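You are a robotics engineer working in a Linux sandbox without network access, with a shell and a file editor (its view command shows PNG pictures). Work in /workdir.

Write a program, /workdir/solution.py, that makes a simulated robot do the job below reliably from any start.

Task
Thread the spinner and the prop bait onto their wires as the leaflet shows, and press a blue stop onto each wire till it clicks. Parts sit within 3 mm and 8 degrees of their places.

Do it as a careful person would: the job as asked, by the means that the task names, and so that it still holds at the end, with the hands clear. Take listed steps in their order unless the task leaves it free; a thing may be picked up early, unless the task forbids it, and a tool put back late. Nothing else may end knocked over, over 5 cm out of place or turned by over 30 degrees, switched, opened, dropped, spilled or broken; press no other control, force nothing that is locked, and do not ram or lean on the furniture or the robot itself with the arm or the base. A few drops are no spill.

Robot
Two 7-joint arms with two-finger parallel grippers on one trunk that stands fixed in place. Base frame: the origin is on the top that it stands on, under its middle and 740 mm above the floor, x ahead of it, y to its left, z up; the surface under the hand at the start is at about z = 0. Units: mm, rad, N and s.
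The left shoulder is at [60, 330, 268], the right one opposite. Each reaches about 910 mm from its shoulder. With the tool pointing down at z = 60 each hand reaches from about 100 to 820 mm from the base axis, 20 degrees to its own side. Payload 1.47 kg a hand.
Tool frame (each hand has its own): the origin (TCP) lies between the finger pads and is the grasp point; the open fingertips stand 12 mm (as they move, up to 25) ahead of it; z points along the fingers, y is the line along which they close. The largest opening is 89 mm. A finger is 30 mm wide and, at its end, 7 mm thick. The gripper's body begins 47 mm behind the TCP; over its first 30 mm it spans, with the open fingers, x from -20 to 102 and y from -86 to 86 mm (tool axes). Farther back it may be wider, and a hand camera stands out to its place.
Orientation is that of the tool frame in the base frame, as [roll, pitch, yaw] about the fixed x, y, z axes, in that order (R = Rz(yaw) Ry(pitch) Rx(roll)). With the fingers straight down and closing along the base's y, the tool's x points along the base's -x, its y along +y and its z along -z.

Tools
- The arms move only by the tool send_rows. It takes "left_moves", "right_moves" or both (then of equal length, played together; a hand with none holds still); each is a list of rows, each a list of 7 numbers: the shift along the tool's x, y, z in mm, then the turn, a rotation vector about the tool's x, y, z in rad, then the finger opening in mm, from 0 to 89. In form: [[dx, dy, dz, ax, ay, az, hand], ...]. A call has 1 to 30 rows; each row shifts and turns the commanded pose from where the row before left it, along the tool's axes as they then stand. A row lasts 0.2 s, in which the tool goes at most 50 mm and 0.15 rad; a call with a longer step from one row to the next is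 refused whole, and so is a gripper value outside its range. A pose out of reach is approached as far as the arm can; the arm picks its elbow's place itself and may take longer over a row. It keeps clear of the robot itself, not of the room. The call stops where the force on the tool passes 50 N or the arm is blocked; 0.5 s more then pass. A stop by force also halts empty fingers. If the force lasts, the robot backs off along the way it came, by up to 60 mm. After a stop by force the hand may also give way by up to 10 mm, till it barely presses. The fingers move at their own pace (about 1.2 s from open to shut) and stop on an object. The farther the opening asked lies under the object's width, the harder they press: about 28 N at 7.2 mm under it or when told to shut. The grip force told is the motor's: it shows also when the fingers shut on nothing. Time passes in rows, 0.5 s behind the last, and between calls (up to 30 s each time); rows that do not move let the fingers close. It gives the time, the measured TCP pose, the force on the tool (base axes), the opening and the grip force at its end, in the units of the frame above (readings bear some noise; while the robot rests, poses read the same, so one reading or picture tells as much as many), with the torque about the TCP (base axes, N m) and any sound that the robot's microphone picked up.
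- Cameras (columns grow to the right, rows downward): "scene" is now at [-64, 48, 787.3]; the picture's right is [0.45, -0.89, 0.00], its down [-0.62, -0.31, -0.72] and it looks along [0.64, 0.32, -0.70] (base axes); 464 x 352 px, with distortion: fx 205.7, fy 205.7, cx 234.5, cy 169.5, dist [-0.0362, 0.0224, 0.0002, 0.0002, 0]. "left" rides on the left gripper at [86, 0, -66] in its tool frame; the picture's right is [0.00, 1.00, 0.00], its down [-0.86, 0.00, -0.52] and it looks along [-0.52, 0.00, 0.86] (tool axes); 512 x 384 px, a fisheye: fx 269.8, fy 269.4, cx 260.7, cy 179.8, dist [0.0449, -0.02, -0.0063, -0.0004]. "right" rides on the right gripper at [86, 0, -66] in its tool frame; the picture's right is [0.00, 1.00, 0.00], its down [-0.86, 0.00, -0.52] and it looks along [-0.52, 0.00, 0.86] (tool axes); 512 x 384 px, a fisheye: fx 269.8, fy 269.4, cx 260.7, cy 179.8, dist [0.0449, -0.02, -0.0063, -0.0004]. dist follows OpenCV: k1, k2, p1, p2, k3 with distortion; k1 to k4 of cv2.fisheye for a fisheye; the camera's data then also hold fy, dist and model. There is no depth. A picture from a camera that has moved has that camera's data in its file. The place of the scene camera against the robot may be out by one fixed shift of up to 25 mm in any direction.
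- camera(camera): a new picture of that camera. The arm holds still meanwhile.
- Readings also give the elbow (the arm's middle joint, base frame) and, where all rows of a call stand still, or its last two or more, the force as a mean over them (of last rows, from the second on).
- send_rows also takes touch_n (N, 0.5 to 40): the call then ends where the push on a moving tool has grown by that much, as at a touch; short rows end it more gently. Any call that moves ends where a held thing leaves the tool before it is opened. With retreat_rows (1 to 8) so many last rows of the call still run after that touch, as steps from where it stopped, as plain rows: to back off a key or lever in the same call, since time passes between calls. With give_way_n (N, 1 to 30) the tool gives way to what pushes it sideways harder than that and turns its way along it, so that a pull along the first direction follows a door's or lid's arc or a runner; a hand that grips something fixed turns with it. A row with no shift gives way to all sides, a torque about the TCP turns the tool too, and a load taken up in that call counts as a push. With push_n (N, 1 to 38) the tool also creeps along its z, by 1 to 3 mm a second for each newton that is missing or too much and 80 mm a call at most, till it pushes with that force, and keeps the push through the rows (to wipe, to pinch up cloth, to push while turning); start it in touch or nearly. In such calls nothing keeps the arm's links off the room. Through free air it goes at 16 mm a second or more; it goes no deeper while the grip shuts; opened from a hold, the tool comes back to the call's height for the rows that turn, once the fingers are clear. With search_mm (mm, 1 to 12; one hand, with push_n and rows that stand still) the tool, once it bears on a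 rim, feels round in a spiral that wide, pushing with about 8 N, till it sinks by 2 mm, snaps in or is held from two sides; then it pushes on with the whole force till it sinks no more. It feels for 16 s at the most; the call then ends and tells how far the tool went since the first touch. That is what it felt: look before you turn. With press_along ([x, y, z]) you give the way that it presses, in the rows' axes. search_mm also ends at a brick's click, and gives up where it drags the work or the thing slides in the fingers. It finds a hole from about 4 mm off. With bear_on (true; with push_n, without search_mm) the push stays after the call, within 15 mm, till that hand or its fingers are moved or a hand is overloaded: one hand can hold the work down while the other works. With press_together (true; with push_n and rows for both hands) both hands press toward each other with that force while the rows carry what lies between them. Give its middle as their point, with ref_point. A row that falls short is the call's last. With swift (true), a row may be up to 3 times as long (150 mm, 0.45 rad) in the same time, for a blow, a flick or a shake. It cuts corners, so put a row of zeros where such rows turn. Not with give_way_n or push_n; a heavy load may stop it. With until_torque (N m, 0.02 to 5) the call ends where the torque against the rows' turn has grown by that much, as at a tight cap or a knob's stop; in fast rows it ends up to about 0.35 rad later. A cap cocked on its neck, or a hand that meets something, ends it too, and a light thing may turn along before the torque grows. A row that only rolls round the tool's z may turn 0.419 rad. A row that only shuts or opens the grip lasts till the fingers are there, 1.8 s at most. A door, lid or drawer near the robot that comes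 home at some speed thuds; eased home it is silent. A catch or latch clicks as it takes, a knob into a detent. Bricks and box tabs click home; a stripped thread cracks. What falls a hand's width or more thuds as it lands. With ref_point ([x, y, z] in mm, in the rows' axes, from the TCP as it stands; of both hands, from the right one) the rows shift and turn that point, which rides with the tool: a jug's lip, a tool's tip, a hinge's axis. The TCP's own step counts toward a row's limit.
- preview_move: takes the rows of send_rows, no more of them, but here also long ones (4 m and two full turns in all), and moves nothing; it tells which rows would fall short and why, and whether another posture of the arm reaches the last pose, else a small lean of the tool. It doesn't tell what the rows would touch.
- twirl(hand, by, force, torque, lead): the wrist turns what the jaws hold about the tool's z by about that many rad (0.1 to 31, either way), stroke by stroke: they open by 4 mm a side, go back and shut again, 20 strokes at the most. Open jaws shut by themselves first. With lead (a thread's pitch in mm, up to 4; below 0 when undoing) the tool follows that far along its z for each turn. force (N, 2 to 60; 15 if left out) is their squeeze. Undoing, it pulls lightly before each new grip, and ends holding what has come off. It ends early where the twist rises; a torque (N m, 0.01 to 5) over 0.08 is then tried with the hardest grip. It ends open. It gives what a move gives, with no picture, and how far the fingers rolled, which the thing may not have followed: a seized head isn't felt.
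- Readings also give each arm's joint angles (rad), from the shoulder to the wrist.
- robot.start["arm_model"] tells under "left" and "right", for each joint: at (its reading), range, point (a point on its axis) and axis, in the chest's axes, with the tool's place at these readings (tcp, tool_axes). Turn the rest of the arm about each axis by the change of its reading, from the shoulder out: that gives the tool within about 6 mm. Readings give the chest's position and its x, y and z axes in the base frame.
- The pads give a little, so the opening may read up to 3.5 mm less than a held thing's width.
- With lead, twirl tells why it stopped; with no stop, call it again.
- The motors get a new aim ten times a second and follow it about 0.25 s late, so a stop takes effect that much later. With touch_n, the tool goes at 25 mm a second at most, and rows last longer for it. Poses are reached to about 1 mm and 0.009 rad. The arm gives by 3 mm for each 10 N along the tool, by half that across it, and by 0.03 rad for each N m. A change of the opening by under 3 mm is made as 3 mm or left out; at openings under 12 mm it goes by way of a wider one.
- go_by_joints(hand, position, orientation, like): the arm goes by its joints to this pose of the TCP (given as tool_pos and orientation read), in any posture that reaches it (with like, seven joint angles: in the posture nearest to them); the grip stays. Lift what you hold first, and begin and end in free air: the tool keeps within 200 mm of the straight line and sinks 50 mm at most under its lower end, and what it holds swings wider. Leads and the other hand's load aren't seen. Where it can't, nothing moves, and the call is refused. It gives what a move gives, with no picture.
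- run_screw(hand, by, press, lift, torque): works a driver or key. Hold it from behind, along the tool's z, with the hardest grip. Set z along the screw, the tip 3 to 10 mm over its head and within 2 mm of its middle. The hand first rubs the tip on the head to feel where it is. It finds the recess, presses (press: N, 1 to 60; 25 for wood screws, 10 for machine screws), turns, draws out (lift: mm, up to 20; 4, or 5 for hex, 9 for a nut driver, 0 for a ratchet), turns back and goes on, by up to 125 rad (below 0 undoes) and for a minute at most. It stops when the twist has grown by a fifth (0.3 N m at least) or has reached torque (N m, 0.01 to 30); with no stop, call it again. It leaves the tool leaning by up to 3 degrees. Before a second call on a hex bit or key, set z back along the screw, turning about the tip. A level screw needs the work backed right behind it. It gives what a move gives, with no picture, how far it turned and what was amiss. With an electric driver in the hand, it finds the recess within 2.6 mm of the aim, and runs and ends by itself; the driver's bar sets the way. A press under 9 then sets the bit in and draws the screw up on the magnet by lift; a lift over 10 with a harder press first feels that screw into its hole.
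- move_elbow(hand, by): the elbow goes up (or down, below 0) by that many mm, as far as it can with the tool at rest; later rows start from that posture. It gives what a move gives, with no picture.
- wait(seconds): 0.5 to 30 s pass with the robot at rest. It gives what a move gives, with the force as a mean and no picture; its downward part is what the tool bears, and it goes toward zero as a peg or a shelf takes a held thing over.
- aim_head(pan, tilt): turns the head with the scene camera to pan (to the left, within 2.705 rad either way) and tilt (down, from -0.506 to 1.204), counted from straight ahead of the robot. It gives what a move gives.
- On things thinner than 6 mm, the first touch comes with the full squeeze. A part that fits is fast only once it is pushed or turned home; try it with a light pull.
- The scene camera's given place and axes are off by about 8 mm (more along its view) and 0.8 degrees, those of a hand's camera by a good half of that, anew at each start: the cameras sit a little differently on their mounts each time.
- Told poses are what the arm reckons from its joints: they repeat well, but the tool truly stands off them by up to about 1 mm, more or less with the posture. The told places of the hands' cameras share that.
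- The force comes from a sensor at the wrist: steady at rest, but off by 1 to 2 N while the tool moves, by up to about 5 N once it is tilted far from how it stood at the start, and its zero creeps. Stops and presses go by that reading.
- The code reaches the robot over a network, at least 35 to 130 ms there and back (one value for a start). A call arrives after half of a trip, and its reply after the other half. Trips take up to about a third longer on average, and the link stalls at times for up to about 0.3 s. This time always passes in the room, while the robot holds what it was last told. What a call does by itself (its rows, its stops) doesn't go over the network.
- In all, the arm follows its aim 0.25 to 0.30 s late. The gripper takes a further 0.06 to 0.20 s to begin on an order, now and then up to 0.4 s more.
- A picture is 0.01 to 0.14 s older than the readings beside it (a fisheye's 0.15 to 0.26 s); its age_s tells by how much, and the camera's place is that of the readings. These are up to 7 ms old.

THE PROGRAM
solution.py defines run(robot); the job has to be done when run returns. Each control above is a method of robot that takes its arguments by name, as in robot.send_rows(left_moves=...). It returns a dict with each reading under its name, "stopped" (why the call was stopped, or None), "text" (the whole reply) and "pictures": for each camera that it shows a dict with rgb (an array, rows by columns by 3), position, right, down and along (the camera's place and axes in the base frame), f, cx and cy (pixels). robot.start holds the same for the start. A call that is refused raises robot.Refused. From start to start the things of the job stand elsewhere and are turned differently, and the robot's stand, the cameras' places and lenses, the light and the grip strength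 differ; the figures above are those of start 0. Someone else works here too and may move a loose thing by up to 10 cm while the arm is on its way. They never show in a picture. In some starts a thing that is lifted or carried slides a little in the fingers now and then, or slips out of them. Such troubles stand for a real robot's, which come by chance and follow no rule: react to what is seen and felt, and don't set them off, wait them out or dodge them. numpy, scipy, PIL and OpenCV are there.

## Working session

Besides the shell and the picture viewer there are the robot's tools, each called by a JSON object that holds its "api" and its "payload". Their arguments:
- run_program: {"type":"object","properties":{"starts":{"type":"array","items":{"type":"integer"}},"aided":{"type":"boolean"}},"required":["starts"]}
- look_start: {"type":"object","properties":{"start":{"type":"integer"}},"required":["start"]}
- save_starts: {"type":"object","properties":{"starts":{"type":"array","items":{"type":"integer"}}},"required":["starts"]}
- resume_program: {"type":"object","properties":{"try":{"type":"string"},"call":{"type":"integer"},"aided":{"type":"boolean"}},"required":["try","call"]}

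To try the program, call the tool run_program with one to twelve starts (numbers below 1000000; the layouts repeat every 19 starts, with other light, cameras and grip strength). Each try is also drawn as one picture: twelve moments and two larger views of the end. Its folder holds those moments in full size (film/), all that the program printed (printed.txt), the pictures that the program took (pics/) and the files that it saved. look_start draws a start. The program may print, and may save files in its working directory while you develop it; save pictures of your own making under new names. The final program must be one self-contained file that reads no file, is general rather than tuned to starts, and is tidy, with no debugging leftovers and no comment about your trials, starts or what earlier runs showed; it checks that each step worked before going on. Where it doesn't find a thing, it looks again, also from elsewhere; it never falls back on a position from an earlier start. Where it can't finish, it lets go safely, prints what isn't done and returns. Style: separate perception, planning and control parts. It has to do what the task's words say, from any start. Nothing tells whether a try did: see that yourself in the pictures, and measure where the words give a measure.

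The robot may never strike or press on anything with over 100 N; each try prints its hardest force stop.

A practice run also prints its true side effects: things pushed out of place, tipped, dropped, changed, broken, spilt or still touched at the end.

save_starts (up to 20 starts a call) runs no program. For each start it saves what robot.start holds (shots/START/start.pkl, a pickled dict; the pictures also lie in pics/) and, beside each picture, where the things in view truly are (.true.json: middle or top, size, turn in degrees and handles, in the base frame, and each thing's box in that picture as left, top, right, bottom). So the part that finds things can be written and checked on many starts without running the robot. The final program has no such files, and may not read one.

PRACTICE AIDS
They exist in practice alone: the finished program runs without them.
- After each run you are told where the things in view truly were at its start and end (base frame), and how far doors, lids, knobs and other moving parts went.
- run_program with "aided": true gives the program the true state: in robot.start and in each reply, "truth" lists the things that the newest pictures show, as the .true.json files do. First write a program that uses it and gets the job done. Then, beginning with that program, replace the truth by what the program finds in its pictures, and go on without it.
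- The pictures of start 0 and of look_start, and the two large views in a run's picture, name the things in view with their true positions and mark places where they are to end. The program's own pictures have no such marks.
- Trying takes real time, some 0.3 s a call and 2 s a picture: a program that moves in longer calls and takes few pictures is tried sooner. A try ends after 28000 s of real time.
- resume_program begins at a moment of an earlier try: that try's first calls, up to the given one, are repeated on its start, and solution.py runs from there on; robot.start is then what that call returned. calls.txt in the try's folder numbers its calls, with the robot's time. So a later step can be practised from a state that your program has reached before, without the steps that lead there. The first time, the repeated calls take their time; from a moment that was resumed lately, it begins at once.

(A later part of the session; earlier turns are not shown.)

```bash
cd /workdir; cat src/q_job.py
```

```text
# Camera places for the survey, as distance and bearing from the left shoulder, with the hand's azimuth and lean.
SURVEY = ((470, 27, 27, 0), (560, 22, 20, 31), (715, 22, 25, 31), (785, 11, 15, 31), (660, 3, 5, 31), (530, 0, 0, 31),
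          (540, -18, -15, 31), (450, -22, -25, 5), (440, 3, 0, 0))
SURVEY_HEIGHT = 340.0
SURVEY_SWAYS = (0.0, 0.2, -0.15)
# Where to feel for the wire, ahead and to the left of where it is seen; the camera looks again before each group.
THREADING_OFFSETS = (((0, 0),), ((0, 0), (2.5, 0), (-2.5, 0)), ((0, 2.5), (0, -2.5), (5, 0), (-5, 0)),
                     ((3, 3), (-3, 3), (-3, -3), (3, -3)))
YAW_TOLERANCES = np.radians((3.0, 3.5, 4.0, 4.5, 5.0, 5.5, 6.0))
HEAVIEST_PART = 2.5         # in N, with the force reading's error
CARRYING_STRIDE = 70.0      # short hops keep the hand slow, so that a part that slips is not flung


class Job:
    def __init__(self, robot):
        self.robot = robot
        self.arm = Arm(robot, "left")
        self.scene = None
        self.first_seen = []
        self.steps_left = list(STEPS)
        self.survey_posture = None
        self.setbacks = Setbacks()
        self.carried = None

    def planner(self, but=None):
        return Planner(self.arm.kinematics, self.scene, self.arm.joints, self.setbacks, but)

    # ---- getting about ----

    def park_other_arm(self):
        other = Arm(self.robot, "right")
        x, y, _ = other.kinematics.shoulder + [270, 130, 0]
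        high = raised(other.pose, 350.0)
        other.move(high, Pose(np.array([x, y, high.p[2]]), high.R))

    def rise(self):
        if self.arm.aim.p[2] < TRAVEL_HEIGHT - 2:
            self.arm.move(raised(self.arm.aim), step=30)

    def travel(self, pose, posture):
        """Goes up, and over to travelling height above the pose. True if it got there."""
        arm, goal = self.arm, raised(pose)
        self.rise()
        if np.abs(posture - arm.joints).max() < 0.15 and arm.move(goal, step=20):
            return True
        for _ in range(3):
            route = self.planner().route(posture, CARRYING_STRIDE if self.carried else math.inf)
            if route is None:
                DBG('no route', posture, arm.joints)
                break
            refused = next((q for q in route[:-1] if not arm.swing(arm.kinematics.pose(q), q)), None)
            if refused is None:
                if arm.swing(goal, posture):
                    return True
                break
            self.setbacks.postures.append(refused)
        self.setbacks.postures.append(posture)
        return False

    def view_from(self, *way):
        self.arm.move(*way, step=30, rest=2)
        return self.arm.look()

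    def views_of(self, place, directions, distance):
        """Views of a place along each of the (azimuth from the arm's, slant) directions that the arm can manage."""
        views = []
        self.arm.move(raised(self.arm.aim), opening=0)
        for azimuth, slant in directions:
            planner = self.planner()
            stroke = planner.viewing(place, planner.radial(place) + azimuth, slant, distance)
            if stroke and self.travel(stroke.poses[0], stroke.posture):
                views.append(self.view_from(stroke.poses[0]))
        return views

    def wide_views_of(self, place):
        return self.views_of(place * [1, 1, 0], [(1.0, 0.25), (-1.0, 0.25), (0.0, 0.35)], SURVEY_HEIGHT + 20)

    def study(self, part):
        """Close views of a part from above and from all round."""
        directions = [(0.0, 0.2)] + [(azimuth, 0.85) for azimuth in (1.5, 0.5, -0.5, -1.5, math.pi)]
        return self.views_of(part.middle, directions, 190.0)

    # ---- looking round ----

    def survey_views(self, sway=0.0):
        """Views straight down over all of the bench that the arm reaches; a sway moves them all."""
        arm, poses = self.arm, []
        for distance, bearing, azimuth, lean in SURVEY:
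            R = tool_axes(math.radians(azimuth) + 2 * sway, math.radians(lean))
            camera = arm.kinematics.shoulder * [1, 1, 0] + distance * heading(math.radians(bearing) + 0.4 * sway)
            poses.append(Pose(camera + SURVEY_HEIGHT * UP - R @ CAMERA_MOUNT.p, R))
        self.rise()
        if self.scene:
            self.travel(arm.kinematics.pose(self.survey_posture), self.survey_posture)
            planner = self.planner()
            poses = [pose if planner.space.hand_room(pose, 0) > 15 else raised(pose, 320.0) for pose in poses]
        arm.move(raised(poses[0]), opening=0)
        self.survey_posture = arm.joints
        return [self.view_from(pose) for pose in poses]

    def first_survey(self):
        """Finds out how the camera sits, and what is where."""
        arm, views, finger_views = self.arm, [], []
        for sway in SURVEY_SWAYS:
            views += self.survey_views(sway)
            if not finger_views:
                arm.eye.balance(views)
                finger_views = self.finger_views(views)
                seat_camera(arm.eye, finger_views)
                views = [view.afresh() for view in views]
            self.scene = find_scene(views, finger_views)
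            if self.scene:
                self.scene.loose = find_parts([kind for kind, _ in self.steps_left], views, self.scene)
                self.first_seen = list(self.scene.loose)
                self.scene.mark_out()
                DBG_SCENE(self)
                return
        raise Unfinished("the wire holder was not found")

    def finger_views(self, survey):
        """Views of the fingers at three openings, from where the survey showed them against the lightest ground."""
        def lightness(view):
            return np.percentile(view.grey[190:300, 130:390][view.clear[190:300, 130:390] > 0], 15)

        self.arm.move(max(survey, key=lightness).tool)
        views = []
        for opening in (25, 55, 89):
            self.arm.grip(opening)
            self.arm.move(rest=1)
            views.append(self.arm.look())
        return views

    def missing(self, kind):
        """How many more loose parts of a kind the job needs than are known."""
        return sum(other is kind for other, _ in self.steps_left) - sum(part.kind is kind for part in self.scene.loose)

    def look_for(self, kind, views):
        """Adds the missing parts of this kind to the scene, as far as the views show them. True if they show any."""
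        found = find_parts([kind] * self.missing(kind), views, self.scene, self.scene.loose) if views else []
        self.scene.loose += found
        DBG('look for', kind.name, [(part.middle, part.axis) for part in found])
        return bool(found)

    def search(self, kind, near=None):
        """Looks for a missing part round where it was, all over the bench, and then at what is faintly like it."""
        scene, views = self.scene, [] if near is None else self.wide_views_of(near)
        if self.look_for(kind, views):
            return True
        missing = self.missing(kind)
        for sway in SURVEY_SWAYS:
            survey = self.survey_views(sway)
            self.follow_holder(survey)
            scene.loose = find_parts([other for other, _ in self.steps_left], survey, scene)
            DBG_SCENE(self)
            if self.missing(kind) < missing:
                return True
            views += survey
        for suspect in find_parts([kind] * 4, views, scene, scene.loose, FAINT_BELIEF):
            DBG('suspect', suspect.middle, suspect.match)
            part = find_again(suspect, self.study(suspect), scene)
            if part:
                scene.loose.append(part)
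                return True
            scene.decoys.append(suspect)
        return False

    def follow_holder(self, views):
        """Brings the holder's place up to date. True if the views show it."""
        holder = find_holder_again(self.scene, views)
        DBG('holder', holder and (holder.pose.p - self.scene.holder.pose.p).round(1), holder and round(math.degrees(wrap(holder.yaw - self.scene.holder.yaw)), 1))
        if holder:
            self.scene.holder = holder
        return holder is not None

    def holder_stayed(self, views):
        """Finds the holder again, from elsewhere if these views fail. True if they show it about where it was."""
        before = self.scene.holder
        if self.follow_holder(views):
            distance, angle = before.pose.gap(self.scene.holder.pose)
            return distance < 5 and angle < 0.06
        if not self.follow_holder(self.wide_views_of(before.pose.p)) and not self.follow_holder(self.survey_views()):
            raise Unfinished("the wire holder was not found again")
        return False

    def approach_holder(self, stroke, opening=None):
        """Goes by the stroke's lookouts. Gives the holder's small shift since it was planned, or None to plan anew."""
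        arm, first, before = self.arm, stroke.lookouts[0], self.scene.holder
        low = self.carried and self.planner().low_approach(self.carried, stroke)
        distance, angle = arm.aim.gap(first)
        close = (distance < 160 and angle < 0.1 and arm.aim.p[2] > first.p[2] - 5
                 and self.planner().can_go(stroke.lookouts + stroke.poses))
        DBG('low way', low and [pose.p for pose in low]) if self.carried else 0
        if low:
            views = [self.view_from(*low[:2]), self.view_from(low[2])]
        elif close or self.travel(first, stroke.posture):
            if opening is not None:
                arm.grip(opening)
            views = [self.view_from(pose) for pose in stroke.lookouts]
        else:
            return None
        if self.carried:
            self.check_grip(views)
        if not self.holder_stayed(views):
            return None
        if low and not (self.planner().can_go(low[3:] + stroke.poses) and arm.move(low[3], step=30)):
            DBG('cannot go on', arm.joints)
            self.rise()
            return None
        return self.scene.holder.pose @ before.pose.inverse()

    # ---- picking ----

    def choose(self, kind):
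        """Of the loose parts of a kind, the one that is easiest to take."""
        def effort(part):
            distance = norm((part.middle - self.arm.kinematics.shoulder)[:2])
            return abs(distance - 560) + 300 * (not self.undisturbed(part)) + 150 * self.setbacks.near(part)

        return min((part for part in self.scene.loose if part.kind is kind), key=effort, default=None)

    def undisturbed(self, part):
        """Whether the part stands where it stood at first. Any other is studied from all sides before it is taken."""
        return part.upright and part.match > 0.75 * part.kind.usual_match and not self.setbacks.near(part) and any(
            other.kind is part.kind and norm(other.middle - part.middle) < 8 for other in self.first_seen)

    def renew(self, part, views):
        """Puts what the views show of a part in its place in the scene. If it has gone, looks for it and gives None."""
        seen = find_again(part, views, self.scene)
        self.scene.loose = [other for other in self.scene.loose if other is not part] + ([seen] if seen else [])
        if seen is None:
            self.scene.decoys.append(part)
            self.first_seen = [other for other in self.first_seen if norm(other.middle - part.middle) > 8]
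            if not self.look_for(part.kind, views[-2:]):
                self.search(part.kind, part.middle)
        return seen

    def reach_for(self, part, wire):
        """Brings the hand over the part. Gives the part as last seen and its grasp, or None to begin afresh."""
        arm, views, studied = self.arm, [], False
        for _ in range(6):
            planner, grasp = self.planner(part), None
            if studied or self.undisturbed(part):
                grasp = planner.grasp(part, wire) or (planner.shifting(part) if studied else None)
            if grasp and views and planner.hovers_over(grasp):
                if planner.can_go_on(grasp):
                    return part, grasp
                DBG('cannot go on to grasp', arm.joints)
                self.setbacks.grasps.append(grasp.tool)
                continue
            DBG_GRASP(self, part, grasp)
            if grasp and self.travel(grasp.aside, grasp.posture):
                arm.grip(grasp.opening)
                views += [self.view_from(grasp.aside), self.view_from(grasp.hover)]
                DBG('posture drift', (arm.joints - planner.kinematics.solve(grasp.hover.p, grasp.hover.R, grasp.posture)[0][0]).round(2).tolist(), planner.space.arm_room(arm.joints[None]))
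                if arm.pose.gap(grasp.hover)[0] > 4:
                    self.setbacks.grasps.append(grasp.tool)
            elif grasp:
                continue
            elif not studied:
                views, studied = views + self.study(part), True
            else:
                raise Unfinished("the hand finds no way to take the part")
            part = self.renew(part, views) if views else part
            if part is None:
                break
        return None

    def lift(self, hover, unloaded):
        """Lifts what the hand holds. If that is too heavy for a part, as when its board comes along, puts it back."""
        arm, start = self.arm, self.arm.aim
        for pose in (start.toward(hover, 6 / start.gap(hover)[0]), hover):
            arm.move(pose, step=8, rest=2)
            DBG('load', (arm.force - unloaded).round(1))
            if unloaded[2] - arm.force[2] > HEAVIEST_PART:
                arm.move(start, step=4)
                return False
        return True

    def take(self, part, grasp):
        """Closes on the part and lifts it. True if the hand has got it."""
        arm, near = self.arm, grasp.hover.toward(grasp.tool, 0.3)
        arm.move(grasp.hover, step=10, opening=grasp.opening)
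        placed, unloaded = arm.place(near), arm.force
        if placed and not arm.shift(grasp.tool.p - near.p, step=4.0, touch_n=4):
            DBG('touched', arm.pose.p - grasp.tool.p, arm.force)
            arm.shift(1.5 * UP)
        try:
            held = arm.pose.p[2] < grasp.tool.p[2] + 3.5 and arm.hold(*grasp.likely_openings)
            DBG('closed', arm.opening, arm.pose.p - grasp.tool.p)
            miss = (arm.pose.local(grasp.tool.apply(grasp.pad)) - grasp.pad) * [1, 0, 1]
            if held and self.lift(grasp.hover, unloaded):
                self.scene.loose.remove(part)
                self.carried = grasp.slid(miss)
                self.check_grip([arm.look()])
                return True
            DBG('MISSED', arm.opening)
            if held:
                arm.grip(arm.opening + 4)       # a part that springs free is still caged by the fingers
            self.setbacks.grasps.append(grasp.tool)
        except Slipped:
            pass
        arm.grip(grasp.opening)
        arm.move(grasp.hover, step=10)
        return False

    def check_grip(self, views):
        """Brings the carried part's place in the fingers up to date, and sees that a stop is the right way round."""
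        grasp = self.carried
        self.carried = grasp = grasp.slid(find_slide(grasp.kind, grasp.held, grasp.pad, views))
        if grasp.kind is STOP and grasp.threads:
            evidence = np.mean([bore_evidence(Part(STOP, view.tool @ grasp.held), [view]) for view in views])
            DBG('bore in hand', round(evidence, 2))
            if evidence < -0.1:
                self.carried = replace(grasp, held=Part(STOP, grasp.held).flipped, threads=False)

    def let_go(self):
        self.arm.grip(self.carried.opening)
        self.carried = None

    def set_down(self):
        """Sets the carried part down in the open and adds it to the scene. False if the arm finds no way to."""
        arm, grasp = self.arm, self.carried
        planner = self.planner()
        stroke = planner.setting_down(grasp)
        low = stroke and planner.low_way(grasp, stroke.poses[:1], stroke.poses[1:])
        DBG('low way down', low and [pose.p for pose in low])
        if not (low and arm.move(*low[:2], step=30) or stroke and self.travel(stroke.poses[0], stroke.posture)):
            return False
        arm.move(stroke.poses[0], step=25)
        arm.move(stroke.poses[1].shifted(-2 * UP), step=2.0, touch_n=3)
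        part = Part(grasp.kind, arm.pose @ grasp.held)
        DBG('set down', part.middle, part.axis)
        self.let_go()
        arm.move(stroke.poses[0].shifted(20 * UP), step=10)
        self.scene.loose.append(part)
        return True

    # ---- threading ----

    def line_up(self, wire):
        """Brings the carried part near its wire, and sees just where both are. Gives the plan, or None."""
        for _ in range(4):
            plan = self.carried.threads and self.planner().threading(self.carried, wire)[0]
            if not plan:
                break
            DBG('thread plan', round(math.degrees(azimuth_of(facing(plan.stroke.lookouts[0])))), round(math.degrees(wrap(plan.yaw - self.scene.holder.yaw))), plan.lowest, plan.stroke.posture.round(1))
            shift = self.approach_holder(plan.stroke)
            if shift and self.carried.threads:
                return replace(plan, yaw=plan.yaw + azimuth_of(shift.R[:, 0]))
        return None

    @property
    def foot_height(self):
        return (self.arm.pose @ self.carried.held).p[2]

    def lower(self, to, step):
        """Lets the part's foot down to a height, giving way sideways. True if it got there."""
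        for _ in range(4):
            before = self.foot_height
            if self.arm.shift((to - before) * UP, step=step, touch_n=6, give_way_n=1) or self.foot_height < to + 2.5:
                return True
            DBG('  stopped at', round(self.foot_height, 1), self.arm.force)
            if before - self.foot_height < 0.8:
                break
            step = 1.0
        return False

    def wriggle(self):
        """Small circles while bearing down lightly, to get past the step at the bottom of the bore's mouth."""
        start = self.arm.aim
        circles = [start.shifted(1.5 * heading(i * math.pi / 3) - 0.2 * i * UP) for i in range(13)]
        self.arm.move(*circles, start.shifted(-2.6 * UP), touch_n=7)
        DBG('  wriggled to', round(self.foot_height, 1), self.arm.force)

    def feels_wire(self):
        """Whether a small step along the jaws' line meets the wire, as it does only within the bore."""
        arm = self.arm
        arm.move(rest=2)
        start, along = arm.aim, arm.aim.R[:, 1]
        for side in (1, -1):
            before = arm.force
            arm.move(start.shifted(2.4 * side * along), step=1.2, rest=2)
            push = (before - arm.force) @ along * side
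            arm.move(start, rest=2)
            DBG('  feel', round(push, 1))
            if push > 1.3:
                return True
        return False

    def enter(self, plan, wire, offset):
        """One try at getting the wire into the bore. Leaves the part on the wire (True) or over it."""
        arm, grasp, holder = self.arm, self.carried, self.scene.holder
        over = self.planner().over_wires(grasp, wire, plan.yaw).shifted(offset)
        arm.move(over, step=20)
        if arm.place(holding(grasp.held, holder.on_wire(wire, wire.tip + 9), plan.yaw).shifted(offset)):
            depth = wire.tip - STOP_DEPTH - 1 if grasp.kind is STOP else max(plan.lowest + 1, wire.tip - 14)
            passed = self.lower(depth, 1.0)
            if not passed and self.foot_height < wire.tip - 1.2:
                self.wriggle()
                passed = self.lower(depth, 1.0)
            DBG('enter', passed, ((arm.pose @ grasp.held).p - holder.on_wire(wire, wire.tip)).round(1), arm.force)
            inside = passed or self.foot_height < wire.tip - 4.5
            if inside and (grasp.kind is STOP or not passed):
                arm.shift(1.5 * UP)
            if inside and self.feels_wire():
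                return True
        arm.shift((over.p[2] - arm.aim.p[2]) * UP, step=8)
        return False

    def thread(self, wire):
        """Threads the carried part and lets go of it. Gives the plan that it went by, or None if it still holds it."""
        arm, kind = self.arm, self.carried.kind
        arm.clicked = False
        for offsets in THREADING_OFFSETS:
            plan = self.line_up(wire)
            if plan is None:
                return None
            ahead = facing(arm.aim)
            if any(self.enter(plan, wire, x * ahead + y * np.cross(UP, ahead)) for x, y in offsets):
                break
        else:
            return None
        seat = self.scene.seat(kind, wire)
        if kind is not STOP and self.lower(plan.lowest + 3, 4.0) and plan.lowest < seat + 1:
            arm.shift((seat - 3 - self.foot_height) * UP, step=1.0, touch_n=3, give_way_n=1)
        DBG('seated', round(self.foot_height - seat, 1), arm.force)
        clear = plan.stroke.poses[0].p[2] - arm.aim.p[2]
        self.let_go()
        arm.shift(clear * UP, step=15)
        return plan

    # ---- on the wire ----

    def views_of_stack(self, wire, height):
        return self.views_of(self.scene.holder.on_wire(wire, height), [(1.0, 0.55), (-1.0, 0.55)], 200.0)

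    def faced(self, head, wire):
        """The threaded head with its turn measured from in front of an eye, where that shows best."""
        toward_eye = wrap(head.yaw + math.pi / 2 - self.planner().radial(head.middle), math.pi)
        for azimuth in (toward_eye, toward_eye + math.pi):
            views = self.views_of(head.middle, [(azimuth, 1.0)], 175.0)
            if views:
                DBG('faced', round(math.degrees(wrap(head.yaw - self.scene.holder.yaw, math.pi)), 1))
                return self.scene.seated(HEAD, wire, find_yaw(head, views))
        return head

    def sits(self, kind, wire, lookouts):
        """Whether the part is seen on its seat, from these poses or from elsewhere. If so, it joins the stack."""
        views = [self.view_from(pose) for pose in lookouts]
        for _ in range(2):
            views = views or self.views_of_stack(wire, self.scene.seat(kind, wire))
            self.follow_holder(views)
            part = find_on_wire(kind, wire, self.scene, views)
            if part:
                self.scene.stack(wire, self.faced(part, wire) if kind is HEAD else part)
                return True
            views = []
        return False

    def twist(self, opening, over, *arc):
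        """Comes down at a threaded part, takes it along the arc as far as it follows freely, and goes back."""
        arm, above = self.arm, arc[0].shifted(min(16.0, over.p[2] - arc[0].p[2]) * UP)
        DBG('turning', round(math.degrees(azimuth_of(facing(over)))), round(math.degrees(azimuth_of(facing(arc[-1])))), round(math.degrees(lean_of(over))))
        if (arm.place(over, step=20) and arm.shift(above.p - over.p, step=5.0, touch_n=4)
                and arm.place(above) and arm.shift(arc[0].p - above.p, step=3.0, touch_n=3)):
            arm.grip(0)
            DBG('  holds', arm.opening, arm.force)
            bias = arm.aim.p - arc[0].p
            arm.move(*[pose.shifted(bias + 0.8 * UP) for pose in arc], step=2.0, touch_n=4)
            DBG('  turned', arm.pose.gap(arc[-1]), arm.force)
            arm.grip(opening)
        arm.move(raised(arm.aim, over.p[2]), step=12)
        reached = min(range(len(arc)), key=lambda i: arm.aim.gap(arc[i])[1])
        arm.move(*[raised(pose, over.p[2]) for pose in arc[reached::-1]])

    def turn_top(self, wire, by):
        """Turns the wire's top part by about that much, and looks at it again."""
        stack = self.scene.stacks[wire]
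        top, part = stack[-1], self.scene.threaded([wire])[-1]
        planner = self.planner(top)
        opening, stroke = 0.0, planner.nudging(part, by)
        if not stroke:
            opening, stroke = top.kind.grip_width + TURNING_SLACK, planner.turning(part, by)
        DBG('nudge' if opening == 0 else 'twist', bool(stroke), round(math.degrees(by)))
        shift = stroke and self.approach_holder(stroke, opening)
        if shift:
            self.twist(opening, *[shift @ pose for pose in stroke.poses])
            stack.pop()
            if not self.sits(top.kind, wire, stroke.lookouts):
                stack.append(top)

    def straighten(self, wire):
        """Turns the top part until it points as the leaflet shows. What a push falls short is added to the next."""
        stack, shortfall, sense = self.scene.stacks[wire], {-1: 0.0, 0: 0.0, 1: 0.0}, 0
        for tolerance in YAW_TOLERANCES:
            needed = -wrap(stack[-1].yaw, stack[-1].kind.yaw_period)
            DBG('askew', round(math.degrees(-needed), 1))
            if abs(needed) < tolerance:
                return
            if abs(needed) < 0.25:
                shortfall[sense] = float(np.clip(shortfall[sense] + 0.8 * sense * needed, -0.15, 0.2))
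            sense = 1 if needed > 0 else -1
            self.turn_top(wire, sense * max(0.03, abs(needed) + shortfall[sense]))

    def press_stop(self, wire):
        """Presses the stop with the shut fingertips, harder step by step. True if it clicks."""
        arm, stroke = self.arm, self.planner().pressing(wire)
        shift = stroke and self.approach_holder(stroke, 0)
        if not shift:
            return False
        over = shift @ stroke.poses[0]
        top = self.scene.holder.on_wire(wire, wire.tip - STOP_DEPTH + STOP.height + tip_reach(0))
        arm.move(over, step=20)
        arm.place(Pose(top + 9 * UP, over.R))
        arm.clicked, free = False, arm.force[2]
        arm.shift(-14 * UP, step=1.0, touch_n=5)
        DBG('press touch', arm.pose.p - top, arm.force)
        for _ in range(12):
            if arm.clicked or arm.force[2] - free > 33 or arm.pose.p[2] < top[2] - 4:
                break
            arm.shift(-1.5 * UP, rest=2)
            DBG('press', arm.pose.p - top, arm.force)
        arm.move(over, step=6)
        return arm.clicked

    # ---- the steps ----

    def bring(self, kind, wire):
        """One try at getting a part of this kind onto the wire. True if it sits there."""
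        part = self.choose(kind)
        if part is None:
            if not self.search(kind):
                raise Unfinished("the part was not found")
            return False
        reached = self.reach_for(part, wire)
        if not reached or not self.take(*reached):
            return False
        try:
            plan = self.thread(wire)
            if not plan:
                self.setbacks.grasps.append(self.carried.tool)
                if not self.set_down():
                    raise Unfinished("the part could neither be threaded nor set down")
                return False
        except Slipped:
            place = self.arm.pose.p
            self.let_go()
            self.rise()
            if norm((place - self.scene.holder.on_wire(wire, 0))[:2]) < 35 and self.sits(kind, wire, ()):
                return True
            self.search(kind, place)
            return False
        if not self.sits(kind, wire, plan.stroke.lookouts):
            if self.search(kind, self.scene.holder.on_wire(wire, 0)):
                return False
            # The wire was felt in its bore, and it lies nowhere else.
            self.scene.stack(wire, self.scene.seated(kind, wire, plan.yaw))
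        return True

    def do_step(self, kind, wire):
        self.setbacks.postures.clear()
        if not any(self.bring(kind, wire) for _ in range(12)):
            raise Unfinished("the part could not be brought onto its wire")
        if kind.yaw_period:
            self.straighten(wire)
        if kind is STOP and not (self.arm.clicked or any(self.press_stop(wire) for _ in range(4))):
            raise Unfinished("the stop did not click")

    def wind_up(self):
        """Leaves the hand empty and clear of everything."""
        try:
            if self.carried and not self.set_down():
                self.let_go()
        except Slipped:
            self.let_go()
        self.rise()

    def run(self):
        try:
            self.park_other_arm()
            self.first_survey()
            while self.steps_left:
                DBG('=====', self.steps_left[0][0].name, self.steps_left[0][1].name, self.arm.reading["time"])
                self.do_step(*self.steps_left[0])
                self.steps_left.pop(0)
            print("Both lures are threaded, and both stops clicked.")
        except (Unfinished, Slipped, self.robot.Refused) as reason:
            left = ", ".join(f"{kind.name} on the {wire.name}" for kind, wire in self.steps_left)
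            print(f"Not done: {left}. Stopped because {reason}.")
        self.wind_up()


def run(robot):
    Job(robot).run()
```

```bash
cd /workdir; cat tmp/t81.py; cat rl.py; cat view.py; cat hooks.py; cat dev.py; cat build.py; cat tmp/ev.sh
```

```text
exec(open('/workdir/rl.py').read())
V=rviews('039_start44'); ims=[];L=[]
for i,v in enumerate(V):
    if 1179<v.call<1290 or 1419<=v.call<1430:
        t=[t for t in v.truth if t['name']=='wire stop' and (t['centre'][2]<20 or v.opening<13 and norm(v.tool.p-t['centre'])<40)]
        if not t: continue
        c=v.project(np.array(t[0]['centre'])); ims.append(crop(v.raw,c,24)); L.append((i,v.call)); print(i,v.call,t[0]['centre'],t[0]['yaw'],v.tool.local(np.array(t[0]['centre'])))
print(t[0])
tile(ims[:18],6,5,L)
"""replays: views of a run"""
exec(open('/workdir/view.py').read())
np.set_printoptions(precision=2,suppress=True,linewidth=200)
def rviews(run):
    L=load(f'/workdir/runs/{run}/views.pkl'); e=L[-1]; eye=Eye(Pose(*e['mount']),e['gains']); V=[]
    for e in L:
        v=View(e['pic'],Pose(*e['tool']),e['opening'],eye); v.truth=e['truth']; v.call=e['call']; V.append(v)
    return V
def kin(s):
    d=load(f'/workdir/shots/{s%19}/start.pkl'); return Kinematics(d['arm_model']['left'],Pose(np.array(d['chest position']),np.array(d['chest axes']).T))
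def crop(im,c,r):
    return cv2.getRectSubPix(im.astype(np.float32),(2*r,2*r),(float(c[0]),float(c[1])))
def rscene(run,V=None):
    V=V or rviews(run); f=f'/workdir/runs/{run}/scene.pkl'
    sc=find_scene(V[:9],[]); sc.loose=find_parts([k for k,w in STEPS],V[:9],sc); sc.mark_out(); return sc
exec(open('/workdir/dev.py').read())
def tile(ims,cols,sc=1.0,labels=None,out='/workdir/tmp/a.png',interp=cv2.INTER_CUBIC):
    ims=[np.dstack([i]*3) if i.ndim==2 else i for i in ims]
    ims=[cv2.resize(np.ascontiguousarray(np.clip(i,0,255).astype(np.uint8)),None,fx=sc,fy=sc,interpolation=interp) if sc!=1 else np.clip(i,0,255).astype(np.uint8) for i in ims]
    h=max(i.shape[0] for i in ims);w=max(i.shape[1] for i in ims); rows=(len(ims)+cols-1)//cols
    M=np.zeros((rows*h,cols*w,3),np.uint8)
    for k,i in enumerate(ims):
        M[k//cols*h:k//cols*h+i.shape[0],k%cols*w:k%cols*w+i.shape[1]]=i
        if labels: cv2.putText(M,str(labels[k]),(k%cols*w+3,k//cols*h+13),0,0.42,(255,255,0),1)
    cv2.imwrite(out,M[...,::-1])
"""development hooks: DBG lines in the sources are stripped from the final file"""
np.set_printoptions(precision=1,suppress=True,linewidth=220)
CALLS=[]; LOG=[]; VIEWS=[]; STATE={}
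def DBG(*a):
    LOG.append(' '.join(str(x) for x in a))
    if STATE.get('file'): STATE['file'].write(f"[{STATE.get('calls',0)}] "+LOG[-1]+'\n'); STATE['file'].flush()
    elif STATE.get('echo'): print(LOG[-1])
def DBG_VIEW(v):
    VIEWS.append(dict(pic=v.picture,tool=(v.tool.p,v.tool.R),opening=v.opening,mount=(v.eye.mount.p,v.eye.mount.R),gains=v.eye.gains,truth=STATE.get('truth'),call=STATE.get('calls')))
    DBG('view',len(VIEWS)-1)
def DBG_SCENE(job):
    s=job.scene; m=CAMERA_MOUNT.inverse()@job.arm.eye.mount
    DBG('mount',m.p,rotvec_of(m.R)*1000,'holder',s.holder.pose.p,round(math.degrees(s.holder.yaw),1),'boards',len(s.boards),s.other_board is not None,s.leaflet is not None)
    DBG([(p.kind.name,p.middle.round().tolist(),round(p.axis[2].item(),1)) for p in s.loose])
def DBG_GRASP(job,part,g):
    if g is None: DBG('no grasp',part.middle,part.axis); return
    DBG('grasp',part.middle,'az',round(math.degrees(azimuth_of(facing(g.tool)))),'lean',round(math.degrees(math.asin(g.tool.R[2,0]))),'Lt',round(math.degrees(angle_between(g.held.R[:,2],-UP))),'pad',g.pad,'z',round(g.held.local(g.pad)[2]),'' if g.threads else 'SHIFT','op',g.opening,g.posture)
def DBG_TRUTH(job,kind,held,wire): pass
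class Spy:
    def __init__(s,r): s._r=r; s.start=r.start; s.Refused=r.Refused
    def __getattr__(s,n):
        f=getattr(s._r,n)
        def g(**k):
            try: r=f(**k)
            except s.Refused as e: DBG('REFUSED',n,e); raise
            STATE['calls']=STATE.get('calls',0)+1
            CALLS.append((n,k,{a:b for a,b in r.items() if a not in('pictures','truth','arm_model')}))
            if n=='camera': STATE['truth']=r.get('truth')
            return r
        return g
def dev_run(robot,main):
    STATE['file']=open('dbg.txt','w'); t=time.time(); DBG(os.getcwd())
    if os.path.exists('/workdir/tmp/INJECT'): with_drops(float(open('/workdir/tmp/INJECT').read()))
    try: main(Spy(robot))
    finally:
        DBG('real time',round(time.time()-t)); pickle.dump(VIEWS,open('views.pkl','wb')); pickle.dump(CALLS,open('calls.pkl','wb'))
def DBG_SLIDE(kind,slides,score):
    i=score.argmax(); far=np.abs(slides-slides[i])>1.6; STATE['slide']=(slides,score)
    DBG('in hand',round(slides[i],1),'score',round(score[i]),'next',round(score[far].max()))
def with_drops(chance):
    """practice: lets parts fall on purpose, and goes on after a step that fails"""
    import traceback,random
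    take,do_step=Job.take,Job.do_step; rng=random.Random(); plan={}
    def take2(self,part,grasp):
        ok=take(self,part,grasp)
        if ok and plan.pop('due',False): plan['in']=rng.choice([0,1,1,1,2,2,2,3,3,4,5,6,7,8])
        return ok
    def wrapped(f):
        def g(self,*a,**k):
            if self.held_width and 'in' in plan:
                plan['in']-=1
                if plan['in']<0:
                    del plan['in']; DBG('INJECT',self.pose.p); w=self.held_width
                    self._note(self.robot.send_rows(left_moves=[[0.]*6+[w+10.]])); self._note(self.robot.send_rows(left_moves=[[0.]*7]))
            return f(self,*a,**k)
        return g
    def do2(self,kind,wire):
        plan.clear(); plan['due']=rng.random()<(0.9 if kind.winged else chance)
        try: do_step(self,kind,wire)
        except Exception as e:
            DBG('FAILED STEP',kind.name,repr(e) if isinstance(e,Unfinished) else traceback.format_exc()); plan.clear(); self.wind_up()
    Job.take,Job.do_step,Arm.move,Arm.swing=take2,do2,wrapped(Arm.move),wrapped(Arm.swing)
"""development helpers: loads the sources into one namespace"""
import glob,pickle,json,os,sys,time
for _f in sorted(glob.glob(os.environ.get('SRC','/workdir/src')+'/*.py'))+['/workdir/hooks.py']:
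    exec(compile(open(_f).read(),_f,'exec'))
def load(f): return pickle.load(open(f,'rb'))
CAMERA_PLACE=CAMERA_MOUNT.p
"""concatenates src/*.py into final.py without the development hooks"""
import glob,re,ast
text=''.join(open(f).read() for f in sorted(glob.glob('/workdir/src/*.py')))
lines=[l for l in text.split('\n') if not re.match(r'\s*DBG(_[A-Z]+)?\(',l)]
text='\n'.join(lines).rstrip('\n')+'\n'
assert 'DBG' not in text
ast.parse(text)
open('/workdir/final.py','w').write(text)
print(len(lines),'lines;',[i+1 for i,l in enumerate(lines) if len(l)>120])
#!/bin/bash
# notable events of runs
for r in "$@"; do echo "### $r"; grep -E "=====|SLIP|MISSED|touched|no route|no grasp|refused|REFUSED|swing off|STOPPED|short|wriggled|look for|set down|SHIFT|enter False|real time|turning|turned" runs/$r/dbg.txt | awk '{ if ($2=="=====") {h=$0; next} if (h!="") {print h; h=""} print }' | cut -c1-170; done
```

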